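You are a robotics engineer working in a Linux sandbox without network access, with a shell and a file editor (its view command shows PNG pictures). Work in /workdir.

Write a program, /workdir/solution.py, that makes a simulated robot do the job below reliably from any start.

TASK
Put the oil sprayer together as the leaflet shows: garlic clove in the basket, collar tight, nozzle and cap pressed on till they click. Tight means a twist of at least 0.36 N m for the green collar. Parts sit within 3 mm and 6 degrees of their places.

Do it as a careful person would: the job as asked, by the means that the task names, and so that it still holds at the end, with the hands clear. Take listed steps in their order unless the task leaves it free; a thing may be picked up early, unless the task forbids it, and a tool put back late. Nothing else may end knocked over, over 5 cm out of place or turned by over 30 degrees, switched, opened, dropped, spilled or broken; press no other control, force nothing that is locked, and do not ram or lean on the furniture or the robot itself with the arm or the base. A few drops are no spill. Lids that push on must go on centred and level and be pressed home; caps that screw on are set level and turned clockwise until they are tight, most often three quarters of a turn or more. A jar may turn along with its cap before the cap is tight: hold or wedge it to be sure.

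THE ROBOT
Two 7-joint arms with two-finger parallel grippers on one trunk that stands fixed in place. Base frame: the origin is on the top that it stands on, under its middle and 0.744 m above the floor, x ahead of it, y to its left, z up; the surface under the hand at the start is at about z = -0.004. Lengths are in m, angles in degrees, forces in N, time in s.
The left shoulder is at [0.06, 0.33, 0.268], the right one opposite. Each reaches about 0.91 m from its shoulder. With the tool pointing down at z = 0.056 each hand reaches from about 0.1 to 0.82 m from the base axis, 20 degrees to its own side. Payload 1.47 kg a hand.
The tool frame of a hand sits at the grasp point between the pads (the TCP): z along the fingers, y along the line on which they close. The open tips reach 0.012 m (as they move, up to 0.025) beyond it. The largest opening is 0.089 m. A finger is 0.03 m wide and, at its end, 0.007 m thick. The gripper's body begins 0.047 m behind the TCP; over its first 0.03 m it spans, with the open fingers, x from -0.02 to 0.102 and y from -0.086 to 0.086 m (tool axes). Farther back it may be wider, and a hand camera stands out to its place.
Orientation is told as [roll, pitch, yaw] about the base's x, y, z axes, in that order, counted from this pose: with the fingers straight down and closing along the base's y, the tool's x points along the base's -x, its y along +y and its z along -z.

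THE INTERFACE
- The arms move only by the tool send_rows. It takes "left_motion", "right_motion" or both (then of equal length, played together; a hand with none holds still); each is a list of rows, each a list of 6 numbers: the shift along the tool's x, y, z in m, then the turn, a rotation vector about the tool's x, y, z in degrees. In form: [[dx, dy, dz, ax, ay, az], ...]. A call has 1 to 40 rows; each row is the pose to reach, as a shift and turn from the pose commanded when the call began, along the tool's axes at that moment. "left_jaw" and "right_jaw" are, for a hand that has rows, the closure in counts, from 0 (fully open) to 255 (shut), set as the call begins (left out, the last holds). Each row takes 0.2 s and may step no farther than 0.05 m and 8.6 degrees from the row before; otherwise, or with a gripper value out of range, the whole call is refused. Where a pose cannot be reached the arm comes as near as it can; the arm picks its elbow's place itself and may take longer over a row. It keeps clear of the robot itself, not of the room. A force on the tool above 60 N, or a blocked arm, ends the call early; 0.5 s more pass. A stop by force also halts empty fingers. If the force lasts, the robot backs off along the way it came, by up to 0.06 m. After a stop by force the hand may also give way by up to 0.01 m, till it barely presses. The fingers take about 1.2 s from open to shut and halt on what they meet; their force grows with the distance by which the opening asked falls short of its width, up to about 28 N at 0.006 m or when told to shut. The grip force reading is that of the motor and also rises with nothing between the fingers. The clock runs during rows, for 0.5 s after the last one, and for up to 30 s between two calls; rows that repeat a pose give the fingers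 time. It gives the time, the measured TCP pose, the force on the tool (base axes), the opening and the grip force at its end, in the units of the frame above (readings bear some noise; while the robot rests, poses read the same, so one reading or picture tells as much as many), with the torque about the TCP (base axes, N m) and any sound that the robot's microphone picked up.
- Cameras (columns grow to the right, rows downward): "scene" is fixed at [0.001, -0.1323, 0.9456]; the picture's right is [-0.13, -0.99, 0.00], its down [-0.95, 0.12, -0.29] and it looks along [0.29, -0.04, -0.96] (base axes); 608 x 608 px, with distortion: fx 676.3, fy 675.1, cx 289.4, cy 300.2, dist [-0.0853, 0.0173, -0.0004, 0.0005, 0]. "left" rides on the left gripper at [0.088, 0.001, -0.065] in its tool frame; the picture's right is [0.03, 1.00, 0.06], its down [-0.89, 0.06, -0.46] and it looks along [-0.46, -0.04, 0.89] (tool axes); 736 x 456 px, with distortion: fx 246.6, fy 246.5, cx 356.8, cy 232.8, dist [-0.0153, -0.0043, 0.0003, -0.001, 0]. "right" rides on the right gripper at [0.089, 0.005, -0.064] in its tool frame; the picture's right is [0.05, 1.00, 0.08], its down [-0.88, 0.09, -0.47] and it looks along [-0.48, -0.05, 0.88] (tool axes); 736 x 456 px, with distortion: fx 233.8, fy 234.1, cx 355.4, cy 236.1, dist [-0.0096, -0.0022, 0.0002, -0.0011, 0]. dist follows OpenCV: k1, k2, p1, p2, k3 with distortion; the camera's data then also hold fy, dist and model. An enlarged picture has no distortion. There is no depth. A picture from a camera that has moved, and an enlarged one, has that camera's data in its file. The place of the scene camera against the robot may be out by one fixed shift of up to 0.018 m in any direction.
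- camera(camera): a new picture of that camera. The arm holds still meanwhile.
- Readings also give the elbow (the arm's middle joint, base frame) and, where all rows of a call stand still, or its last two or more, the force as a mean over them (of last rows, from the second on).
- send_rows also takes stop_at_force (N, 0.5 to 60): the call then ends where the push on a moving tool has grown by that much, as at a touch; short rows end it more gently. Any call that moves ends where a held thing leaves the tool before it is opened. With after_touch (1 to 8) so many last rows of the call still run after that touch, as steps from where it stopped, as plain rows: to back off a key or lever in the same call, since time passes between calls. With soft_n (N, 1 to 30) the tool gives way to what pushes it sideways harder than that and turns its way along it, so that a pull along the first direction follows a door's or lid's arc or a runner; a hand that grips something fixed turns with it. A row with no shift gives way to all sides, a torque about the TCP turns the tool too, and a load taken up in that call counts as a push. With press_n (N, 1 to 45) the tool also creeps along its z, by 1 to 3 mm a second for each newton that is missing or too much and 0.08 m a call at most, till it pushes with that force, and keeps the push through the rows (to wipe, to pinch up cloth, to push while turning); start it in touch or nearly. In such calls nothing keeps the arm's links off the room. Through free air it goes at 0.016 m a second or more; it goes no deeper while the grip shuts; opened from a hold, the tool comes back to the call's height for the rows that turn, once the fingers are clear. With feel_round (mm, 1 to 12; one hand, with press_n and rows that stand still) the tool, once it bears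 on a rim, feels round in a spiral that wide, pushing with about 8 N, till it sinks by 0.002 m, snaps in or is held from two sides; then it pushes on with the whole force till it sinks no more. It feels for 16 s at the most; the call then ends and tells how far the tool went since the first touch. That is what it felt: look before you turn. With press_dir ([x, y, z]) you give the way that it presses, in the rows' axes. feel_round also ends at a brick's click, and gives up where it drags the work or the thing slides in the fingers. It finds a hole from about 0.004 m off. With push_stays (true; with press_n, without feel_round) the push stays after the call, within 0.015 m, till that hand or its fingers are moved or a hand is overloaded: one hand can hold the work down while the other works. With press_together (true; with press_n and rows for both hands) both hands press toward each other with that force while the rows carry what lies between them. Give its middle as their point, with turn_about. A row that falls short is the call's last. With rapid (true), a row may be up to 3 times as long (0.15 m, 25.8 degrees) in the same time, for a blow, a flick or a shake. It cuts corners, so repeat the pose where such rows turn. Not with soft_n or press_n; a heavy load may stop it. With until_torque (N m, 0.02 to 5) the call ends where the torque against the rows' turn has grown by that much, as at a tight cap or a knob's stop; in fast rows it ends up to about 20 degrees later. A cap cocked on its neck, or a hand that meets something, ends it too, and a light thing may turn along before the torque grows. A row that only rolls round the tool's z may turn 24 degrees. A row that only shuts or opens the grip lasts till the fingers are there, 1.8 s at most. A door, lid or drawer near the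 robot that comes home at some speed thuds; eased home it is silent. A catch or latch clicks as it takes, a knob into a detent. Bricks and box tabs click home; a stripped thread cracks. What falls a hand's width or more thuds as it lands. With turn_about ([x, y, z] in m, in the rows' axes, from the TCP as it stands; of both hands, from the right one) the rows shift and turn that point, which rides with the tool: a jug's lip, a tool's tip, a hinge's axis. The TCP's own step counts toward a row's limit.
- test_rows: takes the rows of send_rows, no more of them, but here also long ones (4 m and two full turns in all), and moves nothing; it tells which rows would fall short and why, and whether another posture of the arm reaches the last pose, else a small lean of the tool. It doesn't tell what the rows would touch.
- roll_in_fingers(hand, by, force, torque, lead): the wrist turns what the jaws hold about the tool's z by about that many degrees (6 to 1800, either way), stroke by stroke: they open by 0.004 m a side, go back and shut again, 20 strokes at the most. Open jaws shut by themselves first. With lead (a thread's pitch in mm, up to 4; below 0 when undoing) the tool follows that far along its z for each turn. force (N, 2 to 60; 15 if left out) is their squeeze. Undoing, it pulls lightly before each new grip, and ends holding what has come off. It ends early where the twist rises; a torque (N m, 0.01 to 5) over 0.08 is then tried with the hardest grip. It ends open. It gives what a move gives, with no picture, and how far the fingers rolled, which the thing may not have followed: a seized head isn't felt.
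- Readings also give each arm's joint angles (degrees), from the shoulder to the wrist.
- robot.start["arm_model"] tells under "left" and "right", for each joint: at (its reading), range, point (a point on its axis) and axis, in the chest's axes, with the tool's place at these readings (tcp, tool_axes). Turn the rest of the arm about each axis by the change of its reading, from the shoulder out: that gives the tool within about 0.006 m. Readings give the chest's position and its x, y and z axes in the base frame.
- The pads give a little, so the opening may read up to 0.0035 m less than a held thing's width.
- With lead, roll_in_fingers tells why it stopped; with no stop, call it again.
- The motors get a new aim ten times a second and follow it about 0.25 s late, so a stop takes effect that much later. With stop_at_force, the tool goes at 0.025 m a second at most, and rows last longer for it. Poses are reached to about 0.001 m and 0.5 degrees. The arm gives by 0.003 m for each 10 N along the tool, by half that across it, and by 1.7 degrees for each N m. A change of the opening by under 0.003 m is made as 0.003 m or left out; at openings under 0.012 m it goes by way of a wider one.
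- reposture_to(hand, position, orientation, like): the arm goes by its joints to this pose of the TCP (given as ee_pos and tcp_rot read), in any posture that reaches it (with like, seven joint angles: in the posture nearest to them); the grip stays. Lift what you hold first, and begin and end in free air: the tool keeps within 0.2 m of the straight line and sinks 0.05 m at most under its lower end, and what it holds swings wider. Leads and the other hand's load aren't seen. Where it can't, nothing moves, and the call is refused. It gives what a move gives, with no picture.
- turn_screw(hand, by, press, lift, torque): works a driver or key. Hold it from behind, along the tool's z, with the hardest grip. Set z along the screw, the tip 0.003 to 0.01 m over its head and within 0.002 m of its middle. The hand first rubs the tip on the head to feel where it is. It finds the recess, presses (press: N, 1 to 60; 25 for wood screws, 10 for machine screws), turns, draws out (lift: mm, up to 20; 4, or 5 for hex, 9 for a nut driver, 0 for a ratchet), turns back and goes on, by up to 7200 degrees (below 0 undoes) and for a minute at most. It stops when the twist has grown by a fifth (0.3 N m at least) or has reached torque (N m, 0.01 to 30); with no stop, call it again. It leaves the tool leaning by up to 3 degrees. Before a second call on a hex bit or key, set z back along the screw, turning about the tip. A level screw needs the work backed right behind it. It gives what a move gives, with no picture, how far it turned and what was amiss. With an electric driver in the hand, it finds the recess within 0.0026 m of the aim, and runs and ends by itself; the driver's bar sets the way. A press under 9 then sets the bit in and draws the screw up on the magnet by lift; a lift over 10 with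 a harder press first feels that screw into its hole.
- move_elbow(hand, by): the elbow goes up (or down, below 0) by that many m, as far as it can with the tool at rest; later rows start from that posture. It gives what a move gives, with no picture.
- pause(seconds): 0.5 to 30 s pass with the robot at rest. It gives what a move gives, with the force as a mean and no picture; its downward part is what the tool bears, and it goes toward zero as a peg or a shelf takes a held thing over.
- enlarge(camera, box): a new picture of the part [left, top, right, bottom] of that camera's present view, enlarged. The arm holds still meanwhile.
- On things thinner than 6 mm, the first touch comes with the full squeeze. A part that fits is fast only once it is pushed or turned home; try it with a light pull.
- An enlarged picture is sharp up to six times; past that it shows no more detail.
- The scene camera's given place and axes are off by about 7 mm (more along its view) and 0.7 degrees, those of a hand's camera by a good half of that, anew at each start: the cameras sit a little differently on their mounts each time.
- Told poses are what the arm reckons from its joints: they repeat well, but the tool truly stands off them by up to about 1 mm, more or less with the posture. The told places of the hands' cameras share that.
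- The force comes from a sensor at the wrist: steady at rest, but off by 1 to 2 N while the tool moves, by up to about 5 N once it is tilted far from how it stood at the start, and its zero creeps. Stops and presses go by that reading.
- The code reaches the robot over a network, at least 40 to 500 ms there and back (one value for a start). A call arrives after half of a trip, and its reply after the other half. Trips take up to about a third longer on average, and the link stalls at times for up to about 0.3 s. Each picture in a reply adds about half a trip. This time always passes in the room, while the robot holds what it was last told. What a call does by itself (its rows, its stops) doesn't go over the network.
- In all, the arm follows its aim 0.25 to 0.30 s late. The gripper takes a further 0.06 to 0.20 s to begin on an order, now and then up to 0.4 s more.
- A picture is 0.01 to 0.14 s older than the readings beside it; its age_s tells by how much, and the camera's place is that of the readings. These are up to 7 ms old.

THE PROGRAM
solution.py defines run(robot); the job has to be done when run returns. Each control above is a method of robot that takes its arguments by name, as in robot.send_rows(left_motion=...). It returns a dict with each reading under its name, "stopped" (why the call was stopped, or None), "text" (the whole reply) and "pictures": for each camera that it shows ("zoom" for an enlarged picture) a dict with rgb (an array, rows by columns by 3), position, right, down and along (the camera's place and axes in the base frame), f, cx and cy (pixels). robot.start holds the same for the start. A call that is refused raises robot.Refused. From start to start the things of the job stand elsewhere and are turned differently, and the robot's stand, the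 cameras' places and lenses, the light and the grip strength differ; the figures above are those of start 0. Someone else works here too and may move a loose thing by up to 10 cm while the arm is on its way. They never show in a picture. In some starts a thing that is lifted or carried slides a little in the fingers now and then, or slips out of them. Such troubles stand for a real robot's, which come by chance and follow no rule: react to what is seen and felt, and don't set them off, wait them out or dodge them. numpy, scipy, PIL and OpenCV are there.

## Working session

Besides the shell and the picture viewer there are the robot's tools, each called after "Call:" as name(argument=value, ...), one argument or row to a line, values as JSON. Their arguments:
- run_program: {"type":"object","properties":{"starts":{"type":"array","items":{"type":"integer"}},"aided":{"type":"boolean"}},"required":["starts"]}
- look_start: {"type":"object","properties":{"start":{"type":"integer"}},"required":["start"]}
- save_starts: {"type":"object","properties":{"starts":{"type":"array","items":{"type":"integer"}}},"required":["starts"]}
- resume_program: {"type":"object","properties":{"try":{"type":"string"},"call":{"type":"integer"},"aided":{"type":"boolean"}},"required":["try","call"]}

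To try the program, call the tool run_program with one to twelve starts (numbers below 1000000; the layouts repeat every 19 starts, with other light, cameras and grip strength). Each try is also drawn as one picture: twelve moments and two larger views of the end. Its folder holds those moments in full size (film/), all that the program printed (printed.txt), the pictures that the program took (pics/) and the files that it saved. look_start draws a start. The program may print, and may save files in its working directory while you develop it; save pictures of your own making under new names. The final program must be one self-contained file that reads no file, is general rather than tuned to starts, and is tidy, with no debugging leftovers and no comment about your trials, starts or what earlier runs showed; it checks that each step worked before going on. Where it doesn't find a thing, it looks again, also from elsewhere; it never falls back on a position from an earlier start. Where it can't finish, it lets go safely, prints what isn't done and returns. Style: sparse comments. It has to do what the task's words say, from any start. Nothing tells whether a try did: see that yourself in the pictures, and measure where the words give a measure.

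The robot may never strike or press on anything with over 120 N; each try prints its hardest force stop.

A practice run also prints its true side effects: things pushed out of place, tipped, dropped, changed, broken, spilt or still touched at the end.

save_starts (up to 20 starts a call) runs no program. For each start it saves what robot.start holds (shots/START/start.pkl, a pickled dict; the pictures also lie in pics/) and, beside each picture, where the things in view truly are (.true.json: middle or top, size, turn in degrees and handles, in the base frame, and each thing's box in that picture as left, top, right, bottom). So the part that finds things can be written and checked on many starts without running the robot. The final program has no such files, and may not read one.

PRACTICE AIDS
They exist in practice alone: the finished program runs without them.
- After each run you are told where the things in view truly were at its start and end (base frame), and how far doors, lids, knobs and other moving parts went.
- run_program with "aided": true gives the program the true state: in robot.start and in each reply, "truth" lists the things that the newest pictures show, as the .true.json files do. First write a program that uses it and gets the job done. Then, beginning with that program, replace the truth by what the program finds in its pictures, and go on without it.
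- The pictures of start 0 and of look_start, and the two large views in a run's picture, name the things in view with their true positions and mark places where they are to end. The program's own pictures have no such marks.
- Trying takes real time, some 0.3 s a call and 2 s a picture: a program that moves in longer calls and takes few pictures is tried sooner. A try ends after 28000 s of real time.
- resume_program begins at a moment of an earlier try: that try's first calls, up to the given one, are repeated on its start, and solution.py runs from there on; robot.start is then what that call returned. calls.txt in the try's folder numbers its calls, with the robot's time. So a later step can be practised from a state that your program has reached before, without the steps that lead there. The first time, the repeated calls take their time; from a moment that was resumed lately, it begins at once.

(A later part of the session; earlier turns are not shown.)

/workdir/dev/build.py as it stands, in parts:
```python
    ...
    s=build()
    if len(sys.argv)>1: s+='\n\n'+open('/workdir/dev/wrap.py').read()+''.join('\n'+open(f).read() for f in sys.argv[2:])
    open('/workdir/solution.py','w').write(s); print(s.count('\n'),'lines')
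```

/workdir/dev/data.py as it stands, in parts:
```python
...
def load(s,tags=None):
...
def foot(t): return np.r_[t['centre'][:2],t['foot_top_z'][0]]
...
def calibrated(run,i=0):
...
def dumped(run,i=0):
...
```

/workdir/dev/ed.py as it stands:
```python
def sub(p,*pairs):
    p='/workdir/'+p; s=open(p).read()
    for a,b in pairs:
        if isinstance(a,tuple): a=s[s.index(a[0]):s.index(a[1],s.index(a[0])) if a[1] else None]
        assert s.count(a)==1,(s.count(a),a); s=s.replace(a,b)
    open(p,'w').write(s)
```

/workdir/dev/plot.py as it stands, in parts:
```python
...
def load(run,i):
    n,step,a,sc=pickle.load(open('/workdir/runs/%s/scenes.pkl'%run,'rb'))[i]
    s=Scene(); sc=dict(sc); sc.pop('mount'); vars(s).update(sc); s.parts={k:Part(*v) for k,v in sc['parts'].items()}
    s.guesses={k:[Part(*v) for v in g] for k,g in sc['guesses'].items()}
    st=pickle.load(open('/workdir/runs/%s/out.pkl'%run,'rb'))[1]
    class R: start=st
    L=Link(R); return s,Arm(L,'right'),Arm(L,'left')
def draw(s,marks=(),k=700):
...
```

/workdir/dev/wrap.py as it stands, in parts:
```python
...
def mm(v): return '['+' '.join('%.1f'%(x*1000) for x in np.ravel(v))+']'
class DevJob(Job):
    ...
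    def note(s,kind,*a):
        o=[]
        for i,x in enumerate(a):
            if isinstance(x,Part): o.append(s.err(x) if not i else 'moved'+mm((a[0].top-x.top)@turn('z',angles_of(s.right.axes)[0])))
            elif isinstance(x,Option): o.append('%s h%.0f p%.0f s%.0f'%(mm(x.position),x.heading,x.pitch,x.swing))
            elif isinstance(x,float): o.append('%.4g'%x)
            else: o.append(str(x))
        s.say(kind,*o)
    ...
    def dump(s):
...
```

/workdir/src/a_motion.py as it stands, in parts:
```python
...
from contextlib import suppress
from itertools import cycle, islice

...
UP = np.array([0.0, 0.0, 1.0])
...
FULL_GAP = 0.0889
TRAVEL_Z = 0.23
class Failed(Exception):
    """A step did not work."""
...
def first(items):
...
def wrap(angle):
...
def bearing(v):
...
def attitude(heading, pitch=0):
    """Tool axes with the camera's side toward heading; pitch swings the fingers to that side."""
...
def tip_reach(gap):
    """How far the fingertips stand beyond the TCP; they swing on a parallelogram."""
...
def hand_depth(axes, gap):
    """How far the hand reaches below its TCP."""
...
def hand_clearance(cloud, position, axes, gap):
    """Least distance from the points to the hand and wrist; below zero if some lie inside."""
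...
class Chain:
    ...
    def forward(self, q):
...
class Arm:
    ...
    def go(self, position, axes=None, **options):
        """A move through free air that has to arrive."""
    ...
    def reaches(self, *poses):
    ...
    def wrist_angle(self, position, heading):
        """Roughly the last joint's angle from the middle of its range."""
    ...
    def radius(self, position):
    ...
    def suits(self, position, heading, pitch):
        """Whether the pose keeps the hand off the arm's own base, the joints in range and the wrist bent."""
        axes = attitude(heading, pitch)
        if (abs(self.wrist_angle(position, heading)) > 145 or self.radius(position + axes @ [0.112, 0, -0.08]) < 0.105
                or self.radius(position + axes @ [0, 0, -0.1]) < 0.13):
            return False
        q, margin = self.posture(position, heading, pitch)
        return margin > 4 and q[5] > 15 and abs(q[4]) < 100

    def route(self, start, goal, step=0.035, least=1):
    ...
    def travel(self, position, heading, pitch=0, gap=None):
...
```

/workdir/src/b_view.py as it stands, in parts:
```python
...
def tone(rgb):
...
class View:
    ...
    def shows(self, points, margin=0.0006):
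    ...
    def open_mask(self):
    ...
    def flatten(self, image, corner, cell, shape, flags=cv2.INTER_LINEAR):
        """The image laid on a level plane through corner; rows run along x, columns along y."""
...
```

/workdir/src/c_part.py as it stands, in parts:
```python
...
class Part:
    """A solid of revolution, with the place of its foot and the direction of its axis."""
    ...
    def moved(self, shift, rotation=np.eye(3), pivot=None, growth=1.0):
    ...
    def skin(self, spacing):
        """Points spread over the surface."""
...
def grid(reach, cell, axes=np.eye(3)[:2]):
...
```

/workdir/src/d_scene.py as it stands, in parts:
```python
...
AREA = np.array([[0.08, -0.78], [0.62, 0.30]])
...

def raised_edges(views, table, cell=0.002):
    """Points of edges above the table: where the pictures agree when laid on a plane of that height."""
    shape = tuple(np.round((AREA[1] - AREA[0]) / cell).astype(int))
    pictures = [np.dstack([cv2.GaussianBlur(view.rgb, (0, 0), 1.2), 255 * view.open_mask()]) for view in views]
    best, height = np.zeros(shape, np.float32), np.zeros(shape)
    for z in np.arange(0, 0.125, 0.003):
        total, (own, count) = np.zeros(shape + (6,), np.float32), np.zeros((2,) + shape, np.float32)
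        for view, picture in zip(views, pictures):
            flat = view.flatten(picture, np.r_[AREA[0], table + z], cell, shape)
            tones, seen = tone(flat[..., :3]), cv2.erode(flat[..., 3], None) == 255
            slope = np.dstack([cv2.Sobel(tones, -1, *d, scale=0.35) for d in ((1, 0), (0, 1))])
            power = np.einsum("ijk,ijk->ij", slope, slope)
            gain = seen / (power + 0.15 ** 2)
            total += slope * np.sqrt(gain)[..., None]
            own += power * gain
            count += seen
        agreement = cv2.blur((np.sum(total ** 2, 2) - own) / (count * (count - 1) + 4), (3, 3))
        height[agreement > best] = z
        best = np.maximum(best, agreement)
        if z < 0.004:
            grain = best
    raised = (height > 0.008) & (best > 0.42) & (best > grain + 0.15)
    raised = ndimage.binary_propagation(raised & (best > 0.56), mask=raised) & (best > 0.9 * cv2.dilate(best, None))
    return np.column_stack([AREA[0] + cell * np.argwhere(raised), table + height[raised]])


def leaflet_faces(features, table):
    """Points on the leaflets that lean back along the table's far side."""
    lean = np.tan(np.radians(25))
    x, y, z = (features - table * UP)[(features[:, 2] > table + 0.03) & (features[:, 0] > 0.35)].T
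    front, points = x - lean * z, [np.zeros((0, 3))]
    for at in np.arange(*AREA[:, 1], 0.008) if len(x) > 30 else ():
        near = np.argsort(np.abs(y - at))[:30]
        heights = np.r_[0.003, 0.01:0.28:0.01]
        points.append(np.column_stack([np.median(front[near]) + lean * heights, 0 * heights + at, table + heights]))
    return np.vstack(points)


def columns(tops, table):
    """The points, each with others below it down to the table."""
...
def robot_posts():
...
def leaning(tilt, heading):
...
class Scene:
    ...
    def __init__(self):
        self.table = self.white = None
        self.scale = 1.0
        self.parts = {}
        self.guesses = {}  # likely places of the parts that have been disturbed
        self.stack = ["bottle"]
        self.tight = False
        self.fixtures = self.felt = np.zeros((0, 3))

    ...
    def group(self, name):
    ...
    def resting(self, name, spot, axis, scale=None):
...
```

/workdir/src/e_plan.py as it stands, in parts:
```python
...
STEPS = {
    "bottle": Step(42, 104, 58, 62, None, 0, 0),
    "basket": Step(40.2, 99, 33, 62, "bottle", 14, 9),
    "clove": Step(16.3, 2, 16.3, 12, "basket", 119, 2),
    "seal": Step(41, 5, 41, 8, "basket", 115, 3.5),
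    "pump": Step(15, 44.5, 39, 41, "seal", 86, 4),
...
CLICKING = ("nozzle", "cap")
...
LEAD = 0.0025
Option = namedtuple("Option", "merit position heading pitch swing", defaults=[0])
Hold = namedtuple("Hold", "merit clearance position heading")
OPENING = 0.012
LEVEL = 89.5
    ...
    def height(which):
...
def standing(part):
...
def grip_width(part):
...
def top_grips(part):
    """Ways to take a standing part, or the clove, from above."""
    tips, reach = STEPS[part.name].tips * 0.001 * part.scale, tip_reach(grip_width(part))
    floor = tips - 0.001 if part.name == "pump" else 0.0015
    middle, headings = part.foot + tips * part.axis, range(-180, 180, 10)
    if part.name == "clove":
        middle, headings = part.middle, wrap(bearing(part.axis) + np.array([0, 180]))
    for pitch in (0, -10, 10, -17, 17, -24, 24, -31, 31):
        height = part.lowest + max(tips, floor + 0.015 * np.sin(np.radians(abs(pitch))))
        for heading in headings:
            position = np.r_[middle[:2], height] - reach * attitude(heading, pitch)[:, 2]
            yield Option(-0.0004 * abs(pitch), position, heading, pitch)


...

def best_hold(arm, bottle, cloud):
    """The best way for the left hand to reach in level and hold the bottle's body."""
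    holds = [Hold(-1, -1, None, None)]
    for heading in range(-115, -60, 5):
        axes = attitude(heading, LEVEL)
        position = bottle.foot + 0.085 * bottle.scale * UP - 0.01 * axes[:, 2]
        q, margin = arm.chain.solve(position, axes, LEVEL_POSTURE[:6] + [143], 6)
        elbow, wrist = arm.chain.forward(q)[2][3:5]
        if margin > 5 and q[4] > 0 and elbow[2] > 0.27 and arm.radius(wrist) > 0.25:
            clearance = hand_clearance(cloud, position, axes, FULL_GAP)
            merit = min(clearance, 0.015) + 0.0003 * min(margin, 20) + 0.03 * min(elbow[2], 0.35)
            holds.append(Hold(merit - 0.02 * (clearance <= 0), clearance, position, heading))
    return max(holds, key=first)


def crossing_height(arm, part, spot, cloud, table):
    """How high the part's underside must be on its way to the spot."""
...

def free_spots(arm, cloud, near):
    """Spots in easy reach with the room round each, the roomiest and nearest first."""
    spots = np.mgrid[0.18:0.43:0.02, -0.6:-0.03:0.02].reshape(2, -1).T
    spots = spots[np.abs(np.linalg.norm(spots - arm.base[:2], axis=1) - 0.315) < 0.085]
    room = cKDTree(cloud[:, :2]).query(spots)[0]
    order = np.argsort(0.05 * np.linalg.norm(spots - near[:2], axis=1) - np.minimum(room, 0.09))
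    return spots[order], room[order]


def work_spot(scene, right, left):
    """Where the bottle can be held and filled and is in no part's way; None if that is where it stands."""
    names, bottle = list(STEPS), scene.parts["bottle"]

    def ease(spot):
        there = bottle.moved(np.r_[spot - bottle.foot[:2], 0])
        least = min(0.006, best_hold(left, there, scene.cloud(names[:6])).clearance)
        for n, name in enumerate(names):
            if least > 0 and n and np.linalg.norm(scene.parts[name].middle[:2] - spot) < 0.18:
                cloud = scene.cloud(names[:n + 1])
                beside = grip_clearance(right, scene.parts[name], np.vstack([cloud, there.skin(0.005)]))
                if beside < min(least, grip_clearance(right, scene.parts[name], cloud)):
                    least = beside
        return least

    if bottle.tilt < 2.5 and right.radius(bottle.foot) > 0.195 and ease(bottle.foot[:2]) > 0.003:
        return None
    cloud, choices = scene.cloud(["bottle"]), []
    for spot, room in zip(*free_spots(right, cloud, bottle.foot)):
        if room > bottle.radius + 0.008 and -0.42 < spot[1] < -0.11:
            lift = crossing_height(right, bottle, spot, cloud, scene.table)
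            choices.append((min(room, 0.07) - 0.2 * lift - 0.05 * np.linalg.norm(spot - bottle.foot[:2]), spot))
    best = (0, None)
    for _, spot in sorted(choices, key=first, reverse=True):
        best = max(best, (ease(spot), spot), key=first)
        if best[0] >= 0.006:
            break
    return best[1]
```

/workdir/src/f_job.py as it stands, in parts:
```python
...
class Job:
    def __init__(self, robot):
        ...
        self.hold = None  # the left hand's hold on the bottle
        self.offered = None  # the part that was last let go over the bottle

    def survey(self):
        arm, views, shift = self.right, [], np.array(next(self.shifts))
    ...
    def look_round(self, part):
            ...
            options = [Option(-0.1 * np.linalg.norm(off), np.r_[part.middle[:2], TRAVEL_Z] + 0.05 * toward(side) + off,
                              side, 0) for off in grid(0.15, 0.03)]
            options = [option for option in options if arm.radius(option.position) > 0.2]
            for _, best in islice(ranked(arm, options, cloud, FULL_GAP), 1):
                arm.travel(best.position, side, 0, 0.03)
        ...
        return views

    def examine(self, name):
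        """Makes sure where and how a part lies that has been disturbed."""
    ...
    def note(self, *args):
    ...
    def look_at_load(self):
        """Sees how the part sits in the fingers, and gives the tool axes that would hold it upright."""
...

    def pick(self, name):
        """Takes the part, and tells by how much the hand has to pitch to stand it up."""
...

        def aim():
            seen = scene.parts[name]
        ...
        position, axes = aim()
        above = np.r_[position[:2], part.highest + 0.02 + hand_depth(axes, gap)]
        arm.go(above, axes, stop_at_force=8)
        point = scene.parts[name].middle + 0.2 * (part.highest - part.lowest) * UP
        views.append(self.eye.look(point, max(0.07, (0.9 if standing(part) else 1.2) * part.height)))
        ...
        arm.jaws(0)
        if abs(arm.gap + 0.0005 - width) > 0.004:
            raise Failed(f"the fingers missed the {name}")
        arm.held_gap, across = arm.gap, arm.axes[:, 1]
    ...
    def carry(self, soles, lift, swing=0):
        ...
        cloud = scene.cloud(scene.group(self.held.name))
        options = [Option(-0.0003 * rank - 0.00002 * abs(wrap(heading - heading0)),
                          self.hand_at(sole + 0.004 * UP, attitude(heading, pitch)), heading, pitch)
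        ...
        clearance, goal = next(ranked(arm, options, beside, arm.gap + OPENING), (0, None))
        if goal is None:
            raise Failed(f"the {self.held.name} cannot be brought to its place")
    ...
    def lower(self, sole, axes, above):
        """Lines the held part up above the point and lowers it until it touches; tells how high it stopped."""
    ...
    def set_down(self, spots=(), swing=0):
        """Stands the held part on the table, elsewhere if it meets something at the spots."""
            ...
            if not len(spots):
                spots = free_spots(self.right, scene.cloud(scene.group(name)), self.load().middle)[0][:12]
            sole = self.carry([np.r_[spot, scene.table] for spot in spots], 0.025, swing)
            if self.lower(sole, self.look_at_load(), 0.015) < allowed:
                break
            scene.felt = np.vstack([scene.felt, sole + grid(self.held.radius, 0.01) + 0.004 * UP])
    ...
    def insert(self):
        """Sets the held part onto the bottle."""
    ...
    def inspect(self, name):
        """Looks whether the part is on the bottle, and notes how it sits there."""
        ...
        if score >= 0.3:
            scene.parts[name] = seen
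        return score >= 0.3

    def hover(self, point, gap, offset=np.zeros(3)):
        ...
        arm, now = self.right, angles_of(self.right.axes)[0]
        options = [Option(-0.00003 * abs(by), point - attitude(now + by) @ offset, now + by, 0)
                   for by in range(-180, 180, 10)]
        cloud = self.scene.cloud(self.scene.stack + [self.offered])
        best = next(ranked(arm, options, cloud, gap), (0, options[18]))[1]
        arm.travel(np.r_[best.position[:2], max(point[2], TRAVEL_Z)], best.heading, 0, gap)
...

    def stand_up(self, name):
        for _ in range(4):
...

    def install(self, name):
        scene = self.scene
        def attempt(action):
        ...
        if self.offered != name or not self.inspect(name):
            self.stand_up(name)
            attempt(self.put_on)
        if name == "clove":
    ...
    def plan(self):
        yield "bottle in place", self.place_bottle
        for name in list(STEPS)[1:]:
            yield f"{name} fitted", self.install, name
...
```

```bash
cd /workdir && cat > /tmp/b.py <<'E'
import sys; sys.path[:0]=['/workdir/dev']
from data import *
from d_scene import *
import time
cv2.setNumThreads(1)
def raised2(views, table, cell=0.002):
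    shape = tuple(np.round((AREA[1] - AREA[0]) / cell).astype(int))
    pictures = [np.dstack([cv2.GaussianBlur(view.rgb, (0, 0), 1.2), 255 * view.open_mask()]) for view in views]
    heights=np.arange(0, 0.125, 0.003); vol=[]
    for z in heights:
        total, (own, count) = np.zeros(shape + (6,), np.float32), np.zeros((2,) + shape, np.float32)
        for view, picture in zip(views, pictures):
            flat = view.flatten(picture, np.r_[AREA[0], table + z], cell, shape)
            tones, seen = tone(flat[..., :3]), cv2.erode(flat[..., 3], None) == 255
            slope = np.dstack([cv2.Sobel(tones, -1, *d, scale=0.35) for d in ((1, 0), (0, 1))])
            power = np.einsum("ijk,ijk->ij", slope, slope)
            gain = seen / (power + 0.15 ** 2)
            total += slope * np.sqrt(gain)[..., None]
            own += power * gain
            count += seen
        vol.append(cv2.blur((np.sum(total ** 2, 2) - own) / (count * (count - 1) + 4), (3, 3)))
    vol=np.array(vol); best=vol.max(0); height=heights[vol.argmax(0)]; grain=vol[:2].max(0)
    raised = (height > 0.008) & (best > 0.42) & (best > grain + 0.15)
    raised = ndimage.binary_propagation(raised & (best > 0.56), mask=raised) & (best > 0.9 * cv2.dilate(best, None))
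    tops=np.column_stack([AREA[0] + cell * np.argwhere(raised), table + height[raised]])
    riv=[];seen=[]
    for v in views:
        ray=(tops-v.origin); ray/=ray[:,2:]
        P=v.origin+ray[:,None]*(table+heights-v.origin[2])[:,None]
        a=ndimage.map_coordinates(vol,[np.broadcast_to(np.arange(len(heights)),P.shape[:2]),*((P[...,:2]-AREA[0])/cell).transpose(2,0,1)],order=1)
        riv.append((a*(P[...,2]<tops[:,2:]-.02)).max(1)); seen.append(v.shows(tops,.0025))
    return tops,best[raised],np.array(riv).T,np.array(seen).T
out=[]
for run,i,j in [('030_start75',1,3),('030_start78',1,5),('029_start56',1,4)]+[('030_start%d'%s,0,0) for s in range(70,82)]:
    V,m,P,T=calibrated(run,i); sc=dumped(run,j)
    out.append((run,sc,T,leaflet_faces(P,sc.table),*raised2(V,sc.table)))
pickle.dump(out,open('/tmp/tall.pkl','wb'))
E
python /tmp/b.py; cat > /tmp/c.py <<'E'
import sys; sys.path[:0]=['/workdir/dev']
from data import *
from d_scene import *
from scipy.sparse.csgraph import connected_components
for run,sc,T,L,tops,best,riv,seen in pickle.load(open('/tmp/tall.pkl','rb')):
    m=(tops[:,2]>sc.table+.04)&(tops[:,0]>.14)&(cKDTree(L).query(tops)[0]>.025)
    for part in sc.parts.values(): m&=cKDTree(part.skin(0.003)[:, :2]).query(tops[:, :2])[0] > 0.008
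    t,b,r,s=tops[m],best[m],riv[m],seen[m]; tr=cKDTree(t); n,lab=connected_components(tr.sparse_distance_matrix(tr,.012))
    o=[]
    for i in range(n):
        k=lab==i; c=t[k].mean(0); name=[n[:12] for n in ('threaded spindle','pasta press stand') if n in T and np.linalg.norm(c[:2]-T[n]['centre'][:2])<(.02 if 'spin' in n else .1)]
        o.append('%s n%d b%.2f v%.0f r%.2f'%(name[0][:3].upper() if name else '(%d %d %d)'%tuple(c*1e3),k.sum(),b[k].max(),s[k].sum(1).mean(),np.min((r*s)[k].sum(1)/s[k].sum(1)/b[k])))
    print(run[-2:],' | '.join(o))
E
python /tmp/c.py
```

```text
75 THR n17 b0.73 v5 r0.28 | (506 -434 112) n1 b0.55 v3 r1.01 | (594 -396 41) n7 b0.47 v3 r0.04
78 THR n17 b0.61 v5 r0.36 | THR n2 b0.62 v4 r0.38 | (510 -480 75) n1 b0.45 v4 r0.87
56 PAS n19 b0.57 v4 r0.27 | PAS n6 b0.48 v4 r0.47 | THR n16 b0.70 v5 r0.36 | (424 -85 40) n1 b0.62 v5 r0.35 | THR n3 b0.73 v5 r0.34 | (500 -56 52) n5 b0.50 v4 r0.61 | (526 -382 94) n3 b0.51 v4 r0.91 | (594 -397 41) n4 b0.46 v4 r0.03
70 (199 22 112) n32 b0.49 v4 r0.68 | (270 -241 113) n2 b0.45 v8 r0.83 | (355 0 42) n8 b0.56 v6 r0.89 | THR n23 b0.69 v5 r0.44 | THR n1 b0.42 v6 r0.57 | (372 -77 113) n4 b0.60 v4 r0.79 | THR n2 b0.46 v7 r0.74 | (407 -341 41) n8 b0.46 v10 r1.13 | (517 -551 45) n7 b0.62 v4 r0.42 | (523 -548 103) n4 b0.53 v3 r0.36
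71 THR n40 b0.62 v5 r0.41 | THR n2 b0.48 v5 r0.51 | THR n1 b0.43 v6 r0.38 | (420 -293 49) n9 b0.56 v8 r0.78 | (571 -593 59) n10 b0.58 v3 r0.23
72 PAS n1 b0.43 v4 r0.80 | THR n32 b0.75 v6 r0.27 | (470 -189 78) n2 b0.47 v5 r0.79 | (512 -608 107) n16 b0.56 v3 r0.75 | (533 -607 71) n29 b0.57 v3 r0.67 | (524 -75 33) n2 b0.45 v3 r1.39 | (595 -644 34) n6 b0.57 v3 r0.23 | (590 -92 36) n2 b0.43 v3 r0.21
73 (363 -174 55) n265 b0.85 v7 r0.15 | THR n20 b0.65 v5 r0.47 | (390 -10 47) n7 b0.53 v6 r0.70 | THR n1 b0.66 v4 r0.42 | (415 -61 42) n9 b0.54 v5 r0.31 | (439 -62 95) n12 b0.59 v4 r0.76 | (498 -408 83) n1 b0.43 v4 r1.14
74 (143 -31 120) n18 b0.59 v4 r0.32 | THR n16 b0.67 v4 r0.34 | THR n1 b0.59 v4 r0.42
75 PAS n3 b0.45 v3 r0.89 | PAS n17 b0.57 v3 r0.10 | (376 -157 104) n2 b0.51 v5 r1.13 | THR n25 b0.63 v4 r0.37 | THR n2 b0.48 v4 r0.66 | (532 -574 104) n3 b0.50 v3 r0.94 | (595 -396 40) n4 b0.56 v4 r0.03
76 (380 -109 107) n1 b0.44 v6 r1.03 | THR n18 b0.57 v4 r0.35 | (414 -539 62) n4 b0.48 v5 r1.05
77 THR n25 b0.61 v5 r0.42 | THR n1 b0.43 v4 r0.69 | (446 -640 60) n1 b0.42 v4 r0.29
78 (336 -89 81) n3 b0.48 v5 r0.96 | THR n21 b0.70 v6 r0.33 | THR n3 b0.63 v5 r0.28 | (400 -159 47) n4 b0.46 v6 r1.12 | (445 -95 70) n23 b0.58 v5 r0.58 | (552 -349 39) n4 b0.51 v3 r0.08
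79 THR n5 b0.50 v3 r0.47 | (508 -555 62) n2 b0.56 v5 r0.17
80 (365 18 103) n3 b0.48 v5 r0.97
81 (167 -287 82) n53 b0.60 v6 r0.93 | PAS n16 b0.58 v3 r0.19 | (304 2 38) n3 b0.52 v6 r0.59 | THR n35 b0.70 v5 r0.37 | (335 -34 54) n2 b0.51 v6 r0.57 | (337 40 36) n2 b0.54 v5 r0.58 | (346 -32 65) n13 b0.62 v6 r0.57 | (349 -47 59) n10 b0.58 v6 r0.79 | (399 -44 117) n35 b0.59 v4 r0.80
```

```bash
cd /workdir && cp -r src /tmp/src_030 && python - <<'E'
import sys; sys.path.insert(0,'dev')
from ed import sub
sub('src/d_scene.py',
(('def raised_edges','def leaflet_faces'),
'''def edge_agreement(views, levels, cell):
    """How well the pictures' edges agree when they are laid on a plane at each of the levels."""
    shape, layers = tuple(np.round((AREA[1] - AREA[0]) / cell).astype(int)), []
    pictures = [np.dstack([cv2.GaussianBlur(view.rgb, (0, 0), 1.2), 255 * view.open_mask()]) for view in views]
    for level in levels:
        total, (own, count) = np.zeros(shape + (6,), np.float32), np.zeros((2,) + shape, np.float32)
        for view, picture in zip(views, pictures):
            flat = view.flatten(picture, np.r_[AREA[0], level], cell, shape)
            tones, seen = tone(flat[..., :3]), cv2.erode(flat[..., 3], None) == 255
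            slope = np.dstack([cv2.Sobel(tones, -1, *d, scale=0.35) for d in ((1, 0), (0, 1))])
            power = np.einsum("ijk,ijk->ij", slope, slope)
            gain = seen / (power + 0.15 ** 2)
            total += slope * np.sqrt(gain)[..., None]
            own += power * gain
            count += seen
        layers.append(cv2.blur((np.sum(total ** 2, 2) - own) / (count * (count - 1) + 4), (3, 3)))
    return np.array(layers)


def raised_edges(views, table, cell=0.002):
    """Points of edges above the table, but for those that edges farther along the lines of sight explain."""
    levels = table + np.arange(0, 0.125, 0.003)
    agreement = edge_agreement(views, levels, cell)
    best, level = agreement.max(0), levels[agreement.argmax(0)]
    raised = (level > table + 0.008) & (best > 0.42) & (best > agreement[:2].max(0) + 0.15)
    raised = ndimage.binary_propagation(raised & (best > 0.56), mask=raised) & (best > 0.9 * cv2.dilate(best, None))
    tops = np.column_stack([AREA[0] + cell * np.argwhere(raised), level[raised]])
    lead = np.zeros(len(tops))
    for view in views:
        sight = (tops - view.origin)[:, None]
        line = view.origin + sight / sight[..., 2:] * (levels - view.origin[2])[:, None]
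        x, y, z = np.moveaxis((line - np.r_[AREA[0], table]) / [cell, cell, 0.003], 2, 0)
        rivals = ndimage.map_coordinates(agreement, [z, x, y], order=1) * (levels < tops[:, 2:] - 0.02)
        lead += view.shows(tops, 0.0025) * (0.55 * best[raised] - rivals.max(1))
    return tops[cKDTree(tops[lead > 0]).query(tops)[0] < 0.012]


'''),
('self.fixtures = self.felt = np.zeros((0, 3))','self.site = None  # where the bottle is to stand\n        self.fixtures = self.felt = np.zeros((0, 3))'))
sub('src/a_motion.py',
('''        return margin > 4 and q[5] > 15 and abs(q[4]) < 100
''','''        wrist = self.chain.forward(q)[2][4]
        return margin > 4 and q[5] > 15 and abs(q[4]) < 100 and self.radius(wrist) > min(0.0055 * pitch, 0.23)
'''))
sub('src/e_plan.py',
('Option = namedtuple("Option", "merit position heading pitch swing", defaults=[0])',
 '''# A pose of the hand. Pitching it by swing raises a fallen part; a direct grip serves to fit the part at once.
Option = namedtuple("Option", "merit position heading pitch gap swing direct", defaults=[0, False])'''),
('''    tips, reach = STEPS[part.name].tips * 0.001 * part.scale, tip_reach(grip_width(part))
''','''    tips, width = STEPS[part.name].tips * 0.001 * part.scale, grip_width(part)
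'''),
(('            position = np.r_[middle[:2], height] - reach','def best_hold'),
'''            position = np.r_[middle[:2], height] - tip_reach(width) * attitude(heading, pitch)[:, 2]
            yield Option(-0.0004 * abs(pitch), position, heading, pitch, width + OPENING, direct=True)


def raising_grips(part, table):
    """Ways to take a fallen part so that pitching the hand brings it upright, or from its head onto its side."""
    width, height = grip_width(part), STEPS[part.name].side_height * 0.001 * part.scale
    contact = part.foot + height * part.axis
    swing = part.tilt if part.tilt < 105 else 96 if part.name == "seal" else part.tilt - 90
    after = Part(part.name, part.scale, axis=leaning(part.tilt - swing, 0))
    for pitch in (pitch for pitch in range(-35, 1, 5) if pitch + swing < 76):
        now, later, ways = attitude(0, pitch), attitude(0, pitch + swing), []
        for across, depth in product((-0.011, -0.006, 0, 0.006, 0.011), (0.001, 0.0025, 0.004, 0.007, 0.01)):
            offset = np.array([across, 0, tip_reach(width) - depth])
            drop = hand_depth(later, width) + later[2] @ offset - height * after.axis[2] + after.lowest
            if contact[2] - now[2] @ offset - hand_depth(now, width) > table + 0.0005 and drop < 0.012:
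                ways.append((0.6 * depth - 0.2 * abs(across) - max(drop, 0) - 0.0001 * (pitch + swing), offset))
        for merit, offset in sorted(ways, key=first)[-1:]:
            for heading in range(0, 360, 20) if part.tilt > 168 else [bearing(part.axis)]:
                yield Option(merit, contact - attitude(heading, pitch) @ offset, heading, pitch, width + OPENING, swing)


def loose_grips(part, table):
    """Ways to take a lying part just well enough to lay it elsewhere."""
    skin, height = part.skin(0.002), STEPS[part.name].side_height * 0.001 * part.scale
    for along in (0, -0.024, 0.024) if part.height > 0.05 else (0,):
        contact = part.foot + (height + along) * part.axis
        for skew, pitch in product((0, 20, -20, 90), (0, -17, 17, -31, 31)):
            for heading in bearing(part.axis) + skew + np.array([0, 180]):
                axes = attitude(heading, pitch)
                x, y, _ = ((skin - contact) @ axes).T
                low, high = np.percentile(y[np.abs(x) < 0.016], [0, 100])
                position = contact + axes @ [0, (low + high) / 2, 0.006 - tip_reach(high - low)]
                position[2] = max(position[2], table + 0.001 + hand_depth(axes, high - low))
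                if high - low + OPENING < FULL_GAP:
                    merit = -0.018 - 0.006 * bool(skew) - 0.1 * abs(along) - 0.0002 * abs(pitch)
                    yield Option(merit, position, heading, pitch, high - low + OPENING)


def grips(part, table):
    yield from top_grips(part) if standing(part) else raising_grips(part, table)
    if part.tilt > 12:
        yield from loose_grips(part, table)


def alike(a, b):
    return np.linalg.norm(a.position - b.position) < 0.015 and abs(wrap(a.heading - b.heading)) < 25


def ranked(arm, options, cloud):
    """The options that suit the arm, each with the hand's clearance, best first."""
    tree, scored = cKDTree(cloud[:, :2]), []
    for option in options:
        near = cloud[tree.query_ball_point(option.position[:2], 0.14 + 0.002 * abs(option.pitch))]
        clearance = hand_clearance(near, option.position, attitude(option.heading, option.pitch), option.gap)
        twist = abs(arm.wrist_angle(option.position, option.heading))
        score = min(clearance, 0.014) - 0.03 * (clearance <= 0) + option.merit - 0.00002 * twist
        scored.append((score, clearance, option))
    for _, clearance, option in sorted(scored, key=first, reverse=True):
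        if arm.suits(option.position, option.heading, option.pitch):
            yield clearance, option


def grip_clearance(arm, part, cloud):
    return next(ranked(arm, top_grips(part), cloud), [-1])[0]


def handiness(arm, part, cloud):
    """How well a part that is laid down so can be taken again."""
    if not 25 < part.tilt < 155:
        return 0
    lean = bearing(part.axis)
    clearance = hand_clearance(cloud, part.middle + 0.02 * UP, attitude(lean, -25), 2 * part.radius + OPENING)
    return min(clearance, 0.012) - 0.02 * (abs(arm.wrist_angle(part.middle, lean)) > 100)


'''),
(('def free_spots',None),
'''def free_spots(arm, cloud, near):
    """Spots in easy reach with the room round each, the roomiest and nearest first."""
    spots = np.mgrid[0.18:0.43:0.02, -0.66:-0.03:0.02].reshape(2, -1).T
    spots = spots[np.abs(np.linalg.norm(spots - arm.base[:2], axis=1) - 0.315) < 0.085]
    room = cKDTree(cloud[:, :2]).query(spots)[0]
    order = np.argsort(0.05 * np.linalg.norm(spots - near[:2], axis=1) - np.minimum(room, 0.09))
    return spots[order], room[order]


def side_spots(scene, arm, part):
    """Free spots for the part, away from the bottle's site and from where the left hand reaches in."""
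    cloud = scene.cloud(scene.group(part.name))
    if scene.site is not None:
        cloud = np.vstack([cloud, np.r_[scene.site, 0] + np.linspace([0, -0.03, 0], [0, 0.16, 0], 20)])
    return free_spots(arm, cloud, part.middle)[0][:12]


def work_site(scene, right, left):
    """Where the bottle can be held and filled, and the parts that have to make way for it."""
    names, bottle = list(STEPS), scene.parts["bottle"]
    loose = [scene.parts[name] for name in names if name not in scene.stack]

    def within(spot, gap):
        return [part.name for part in loose
                if np.linalg.norm(part.middle[:2] - spot) < bottle.radius + part.radius + gap]

    def rate(spot, movers):
        there = scene.resting("bottle", spot, UP)
        hold = best_hold(left, there, scene.cloud(names[:6] + movers))
        if hold.position is not None and hold.clearance < 0.003:
            hold = best_hold(left, there, scene.cloud(names))
            movers = movers + [name for name in CLICKING if name not in movers and hand_clearance(
                scene.parts[name].skin(0.005), hold.position, attitude(hold.heading, LEVEL), FULL_GAP) < 0.003]
        for name in within(spot, 0.13) if hold.clearance > 0 else ():
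            part, cloud = scene.parts[name], scene.cloud(names[:names.index(name) + 1] + movers)
            beside = grip_clearance(right, part, np.vstack([cloud, there.skin(0.005)]))
            if name not in movers and beside < 0.003 and beside < grip_clearance(right, part, cloud):
                movers = movers + [name]
        return len(movers) + 1.5 * (hold.clearance < 0.003) + (hold.clearance <= 0) * (9 - 1e3 * hold.clearance), movers

    cloud, choices = scene.cloud(scene.stack), []
    tree = cKDTree(cloud[:, :2])
    if bottle.tilt < 2.5 and right.radius(bottle.foot) > 0.195:
        choices.append((-1, bottle.foot[:2], []))
    for spot, room in zip(*free_spots(right, scene.cloud(names), bottle.foot)):
        if room > bottle.radius + 0.008 and -0.42 < spot[1] < -0.11:
            movers, lift = within(spot, 0.008), crossing_height(right, bottle, spot, cloud, scene.table)
            effort = 0.2 * lift + 0.05 * np.linalg.norm(spot - bottle.foot[:2]) - min(tree.query(spot)[0], 0.07)
            choices.append((len(movers) + effort - bool(movers) * room, spot, movers))
    best = (np.inf, [], bottle.foot[:2])
    for _, spot, movers in sorted(choices, key=first):
        if len(movers) < best[0]:
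            best = min(best, (*rate(spot, movers), spot), key=first)
    return best[2], best[1]
'''))
sub('src/a_motion.py',('cycle, islice','cycle, islice, product'))
sub('src/f_job.py',
('''        self.offered = None  # the part that was last let go over the bottle
''','''        self.offered = None  # the part that was last let go over the bottle
        self.failed_grips = []
'''),
('''                              side, 0) for off in grid(0.15, 0.03)]''','''                              side, 0, FULL_GAP) for off in grid(0.15, 0.03)]'''),
('ranked(arm, options, cloud, FULL_GAP), 1)','ranked(arm, options, cloud), 1)'),
(('    def pick(self, name):','        def aim():'),
'''    def approach(self, part):
        """Chooses a grip and brings the open hand high above it."""
        arm, scene = self.right, self.scene
        options = [grip._replace(merit=grip.merit - 0.015 * sum(alike(grip, failed) for failed in self.failed_grips))
                   for grip in grips(part, scene.table)]
        for clearance, grip in islice(ranked(arm, options, scene.cloud(scene.group(part.name))), 8):
            above = np.r_[grip.position[:2], max(TRAVEL_Z, grip.position[2] + 0.1)]
            arm.travel(above, grip.heading, grip.pitch, grip.gap)
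            if arm.reaches((grip.position, attitude(grip.heading, grip.pitch))):
                self.note("grip", clearance, grip)
                return grip
        raise Failed(f"the {part.name} is out of reach")

    def pick(self, name):
        arm, scene = self.right, self.scene
        part = scene.parts[name]
        grip = self.approach(part)

'''),
('hand_depth(axes, gap)]','hand_depth(axes, grip.gap)]'),
('''        arm.go(above, axes, stop_at_force=8)
''','''        self.failed_grips.append(grip)
        arm.go(above, axes, stop_at_force=8)
'''),
('''        if abs(arm.gap + 0.0005 - width) > 0.004:
''','''        if arm.gap < 0.005 or ((grip.direct or grip.swing) and abs(arm.gap + 0.0005 + OPENING - grip.gap) > 0.004):
'''),
('''        self.offered = None
        return grip.swing
''','''        self.offered = None
        return self.failed_grips.pop()
'''),
(('        options = [Option(-0.0003 * rank','        if goal is None'),
'''        beside, options = cloud if len(soles) > 1 else scene.cloud(scene.stack + [self.held.name]), []
        for (rank, sole), by in product(enumerate(soles), range(-180, 180, 10)):
            hanging = self.held.moved(0, attitude(heading0 + by, pitch), np.zeros(3))
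            position, merit = sole - hanging.sole + 0.004 * UP, -0.0003 * rank - 0.00002 * abs(by)
            if len(soles) > 1:
                merit += handiness(arm, hanging.moved(position), cloud)
            options.append(Option(merit, position, heading0 + by, pitch, arm.gap + OPENING))
        clearance, goal = next(ranked(arm, options, beside), (0, None))
'''),
('''                spots = free_spots(self.right, scene.cloud(scene.group(name)), self.load().middle)[0][:12]
''','''                spots = side_spots(scene, self.right, self.load())
'''),
('''            if self.lower(sole, self.look_at_load(), 0.015) < allowed:
''','''            if self.lower(sole, self.look_at_load(), 0.015) < allowed + 0.005 * (self.load().tilt > 25):
'''),
('''now + by, 0)
''','''now + by, 0, gap)
'''),
('ranked(arm, options, cloud, gap), (0, options[18])','ranked(arm, options, cloud), (0, options[18])'),
(('    def stand_up(self, name):','    def install'),
'''    def find(self, name):
        if name in self.scene.guesses:
            self.examine(name)
        if name not in self.scene.parts:
            raise Failed(f"the {name} was not found")
        return self.scene.parts[name]

    def fetch(self, name):
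        """Takes the part from above; one that has fallen over or lies awkwardly is put right first."""
        for _ in range(5):
            self.find(name)
            grip = self.pick(name)
            if grip.direct:
                return
            self.set_down(swing=grip.swing)
        raise Failed(f"the {name} does not stand up")

    def at_site(self):
        bottle, site = self.find("bottle"), self.scene.site
        return site is not None and bottle.tilt < 2.5 and np.linalg.norm(bottle.foot[:2] - site) < 0.012

    def place_bottle(self):
        for name in STEPS:
            self.find(name)
        self.scene.site, movers = work_site(self.scene, self.right, self.left)
        self.note("site", self.scene.site, movers)
        for name in movers:
            self.fetch(name)
            self.set_down()
        if not self.at_site():
            self.fetch("bottle")
            self.set_down([self.scene.site])
        if not self.at_site():
            raise Failed("the bottle does not stand in its place")

    def put_on(self, name):
        if self.offered is None or self.offered in self.scene.stack:
            if name not in CLICKING and not self.at_site():
                self.place_bottle()
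        self.fetch(name)
        self.insert()

'''),
('''            self.stand_up(name)
''',''),
('''        yield "bottle in place", self.place_bottle
''',''),
)
E
sed -n '/def install/,/def stand_back/p' src/f_job.py; grep -n "guesses" src/*.py
```

```text
    def install(self, name):
        scene = self.scene

        def attempt(action):
            action(name)
            if not self.inspect(name):
                raise Failed(f"the {name} is not on the bottle")

        if self.offered != name or not self.inspect(name):
            attempt(self.put_on)
        if name == "clove":
            return scene.add(Part(name, scene.scale, scene.parts["basket"].foot + 0.002 * UP))
        for remedy in (self.press, self.press if name == "nozzle" else self.put_on, self.press):
            if not seated(scene, name) or (name in CLICKING and not self.clicked()):
                attempt(self.press if self.clicked() else remedy)
        if not (seated(scene, name) or self.clicked()):
            raise Failed(f"the {name} does not sit in its place")
        seen = scene.parts[name]
        scene.add(Part(name, seen.scale, seen.top - seen.height * UP))

    def stand_back(self):
src/d_scene.py:87:        self.guesses = {}  # likely places of the parts that have been disturbed
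src/d_scene.py:178:        return score > 0.32 and part.name not in self.guesses and np.linalg.norm(part.middle - before.middle) < 0.006
src/d_scene.py:190:                self.guesses[name] = []
src/d_scene.py:194:            guesses = self.guesses.get(part.name, [])
src/d_scene.py:196:                        for other in [*found.values(), *guesses])
src/d_scene.py:199:                guesses.append(part)
src/f_job.py:65:        for guess in scene.guesses[name][:3]:
src/f_job.py:72:        del scene.guesses[name]
src/f_job.py:139:            scene.guesses[name] = [seen]
src/f_job.py:219:            scene.guesses[name] = [part]
src/f_job.py:329:        if name in self.scene.guesses:
```

```bash
cd /workdir && python - <<'E'
import sys; sys.path.insert(0,'dev')
from ed import sub
sub('src/f_job.py',
('''        if self.offered is None or self.offered in self.scene.stack:
            if name not in CLICKING and not self.at_site():
                self.place_bottle()
''',''),
('''not self.inspect(name):
            attempt(self.put_on)''','''not self.inspect(name):
            if name not in CLICKING and not self.at_site():
                self.place_bottle()
            attempt(self.put_on)'''),
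('''            scene.parts[name] = seen
''','''            scene.parts[name] = seen
            scene.guesses.pop(name, None)
'''))
sub('dev/wrap.py',("'%s h%.0f p%.0f s%.0f'%(mm(x.position),x.heading,x.pitch,x.swing)","'%s h%.0f p%.0f g%.0f s%.0f%s'%(mm(x.position),wrap(x.heading),x.pitch,x.gap*1e3,x.swing,' D'*x.direct)"))
E
cat > /tmp/p2.py <<'E'
import sys,time,glob; sys.path[:0]=['/workdir/dev']
from plot import *
np.set_printoptions(precision=3,suppress=True)
runs=[d.split('/')[-1] for d in sorted(glob.glob('/workdir/runs/030_*')+glob.glob('/workdir/runs/025_*')+glob.glob('/workdir/runs/029_*'))]
for run in runs[int(sys.argv[1])::2]:
    try: s,r,l=load(run,0)
    except Exception as e: print(run,repr(e)); continue
    t=time.time(); site,mv=work_site(s,r,l); s.site=site
    h=best_hold(l,s.resting('bottle',site,UP),s.cloud(list(STEPS)[:6]+mv))
    print(run,int(run.split('start')[1])%19,s.parts['bottle'].foot[:2],'stay' if np.allclose(site,s.parts['bottle'].foot[:2]) else site,mv,[side_spots(s,r,s.parts[m])[0] for m in mv],'hold %.3f'%h.clearance,'%.0fs'%(time.time()-t),flush=True)
E
sed -i "s/sc\['guesses'\].items/sc.get('guesses',{}).items/" dev/plot.py
export OMP_NUM_THREADS=1 OPENBLAS_NUM_THREADS=1; (python /tmp/p2.py 0 > /tmp/o0 2>&1 & python /tmp/p2.py 1 > /tmp/o1 2>&1; wait); cat /tmp/o0 /tmp/o1 | sort -k2 -n
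```

```text
025_start38 0 [ 0.247 -0.008] [ 0.38 -0.32] [] [] hold 0.007 2s
029_start54 FileNotFoundError(2, 'No such file or directory')
029_start57 0 [ 0.247 -0.008] [ 0.28 -0.4 ] [] [] hold 0.023 2s
030_start76 0 [ 0.246 -0.009] [ 0.28 -0.12] [] [] hold 0.019 1s
025_start39 1 [ 0.225 -0.156] stay [] [] hold 0.019 1s
030_start77 1 [ 0.224 -0.156] stay [] [] hold 0.018 1s
029_start59 2 [ 0.274 -0.289] stay [] [] hold 0.016 1s
030_start78 2 [ 0.273 -0.29 ] stay [] [] hold 0.017 1s
025_start41 3 [ 0.235 -0.236] stay [] [] hold 0.025 1s
030_start79 3 [ 0.235 -0.237] stay [] [] hold 0.025 1s
025_start42 4 [ 0.213 -0.193] stay [] [] hold 0.025 1s
029_start61 4 [ 0.214 -0.193] [ 0.22 -0.14] [] [] hold 0.025 4s
030_start80 4 [ 0.213 -0.194] stay [] [] hold 0.025 1s
025_start5 5 [ 0.216 -0.29 ] [ 0.26 -0.2 ] [] [] hold 0.024 1s
029_start62 5 [ 0.216 -0.291] [ 0.26 -0.2 ] [] [] hold 0.010 1s
030_start81 5 [ 0.216 -0.291] [ 0.26 -0.2 ] [] [] hold 0.012 1s
025_start44 6 [ 0.206 -0.14 ] stay [] [] hold 0.025 1s
029_start63 6 [ 0.206 -0.14 ] stay [] [] hold 0.022 1s
025_start45 7 [ 0.296 -0.432] [ 0.22 -0.16] [] [] hold 0.002 7s
025_start46 8 [ 0.381 -0.487] [ 0.2  -0.12] [] [] hold 0.015 1s
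025_start47 9 [ 0.328 -0.412] [ 0.38 -0.4 ] [] [] hold 0.004 1s
025_start48 10 [ 0.283 -0.26 ] stay [] [] hold 0.025 1s
025_start11 11 [ 0.268 -0.327] stay [] [] hold 0.025 1s
025_start50 12 [ 0.365 -0.325] stay [] [] hold 0.010 1s
029_start51 13 [ 0.21  -0.275] [ 0.38 -0.4 ] ['clove'] [array([ 0.18, -0.54])] hold 0.007 1s
030_start70 13 [ 0.211 -0.274] [ 0.38 -0.4 ] [] [] hold -0.000 3s
029_start52 14 [ 0.246 -0.178] stay [] [] hold 0.023 1s
030_start71 14 [ 0.245 -0.177] stay [] [] hold 0.015 1s
030_start72 15 [ 0.301 -0.407] stay [] [] hold 0.025 1s
030_start73 16 [ 0.272 -0.216] stay [] [] hold 0.018 1s
029_start55 17 [ 0.28 -0.15] stay [] [] hold 0.018 1s
030_start74 17 [ 0.281 -0.15 ] stay [] [] hold 0.013 1s
029_start56 18 [ 0.404 -0.522] [ 0.38 -0.38] [] [] hold 0.004 1s
030_start75 18 [ 0.404 -0.522] [ 0.38 -0.38] [] [] hold 0.004 1s
```

```bash
cd /workdir && cat >> dev/plot.py <<'E'
def refreshed(run):
    import os,data
    s,r,l=load(run,0); f='/workdir/dev/cache/fix_%s.pkl'%run
    if not os.path.exists(f):
        V,m,P,T=data.calibrated(run,0); tops=raised_edges(V,s.table)
        for part in s.parts.values(): tops=tops[cKDTree(part.skin(0.003)[:, :2]).query(tops[:, :2])[0] > 0.008]
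        tops[tops[:, 2] > s.table + 0.07, 2] += 0.02
        pickle.dump(np.vstack([columns(np.vstack([tops, robot_posts()]), s.table),leaflet_faces(P, s.table)]),open(f,'wb'))
    s.fixtures=pickle.load(open(f,'rb')); return s,r,l
E
sed -i 's/load(run,0)/refreshed(run)/' /tmp/p2.py
export OMP_NUM_THREADS=1 OPENBLAS_NUM_THREADS=1; (python /tmp/p2.py 0 > /tmp/o0 2>&1 & python /tmp/p2.py 1 > /tmp/o1 2>&1; wait); cat /tmp/o0 /tmp/o1 | sort -k2 -n | grep -v stay
cat > /tmp/a.py <<'E'
import sys; sys.path[:0]=['/workdir/dev']
from plot import *
ims=[]
for run in ('030_start70','029_start51','025_start45','030_start75'):
    s,r,l=refreshed(run); ims.append(draw(s,[work_site(s,r,l)[0]]))
cv2.imwrite('/tmp/a.png',np.vstack([np.hstack(ims[:2]),np.hstack(ims[2:])]))
E
python /tmp/a.py
```

```text
025_start38 0 [ 0.2467 -0.008 ] [ 0.4  -0.22] [] [] hold 0.006 1s
029_start54 FileNotFoundError(2, 'No such file or directory')
029_start57 0 [ 0.2469 -0.0081] [ 0.4  -0.22] [] [] hold 0.007 1s
030_start76 0 [ 0.2462 -0.0086] [ 0.4  -0.22] [] [] hold 0.004 1s
029_start61 4 [ 0.2137 -0.193 ] [ 0.22 -0.14] [] [] hold 0.025 4s
025_start5 5 [ 0.216  -0.2904] [ 0.26 -0.2 ] [] [] hold 0.024 1s
029_start62 5 [ 0.2161 -0.291 ] [ 0.26 -0.2 ] [] [] hold 0.012 1s
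030_start81 5 [ 0.2164 -0.2908] [ 0.26 -0.2 ] [] [] hold 0.012 1s
025_start45 7 [ 0.2965 -0.432 ] [ 0.22 -0.16] [] [] hold 0.002 7s
025_start46 8 [ 0.3812 -0.4867] [ 0.2  -0.12] [] [] hold 0.015 1s
025_start47 9 [ 0.3283 -0.4122] [ 0.38 -0.4 ] [] [] hold 0.004 1s
029_start51 13 [ 0.21   -0.2748] [ 0.38 -0.4 ] ['clove'] [array([ 0.18, -0.54])] hold 0.007 1s
030_start70 13 [ 0.2105 -0.274 ] [ 0.38 -0.4 ] ['clove'] [array([ 0.18, -0.54])] hold 0.005 2s
029_start56 18 [ 0.4039 -0.5221] [ 0.4 -0.4] [] [] hold 0.016 1s
030_start75 18 [ 0.4044 -0.5222] [ 0.38 -0.38] [] [] hold 0.016 1s
```

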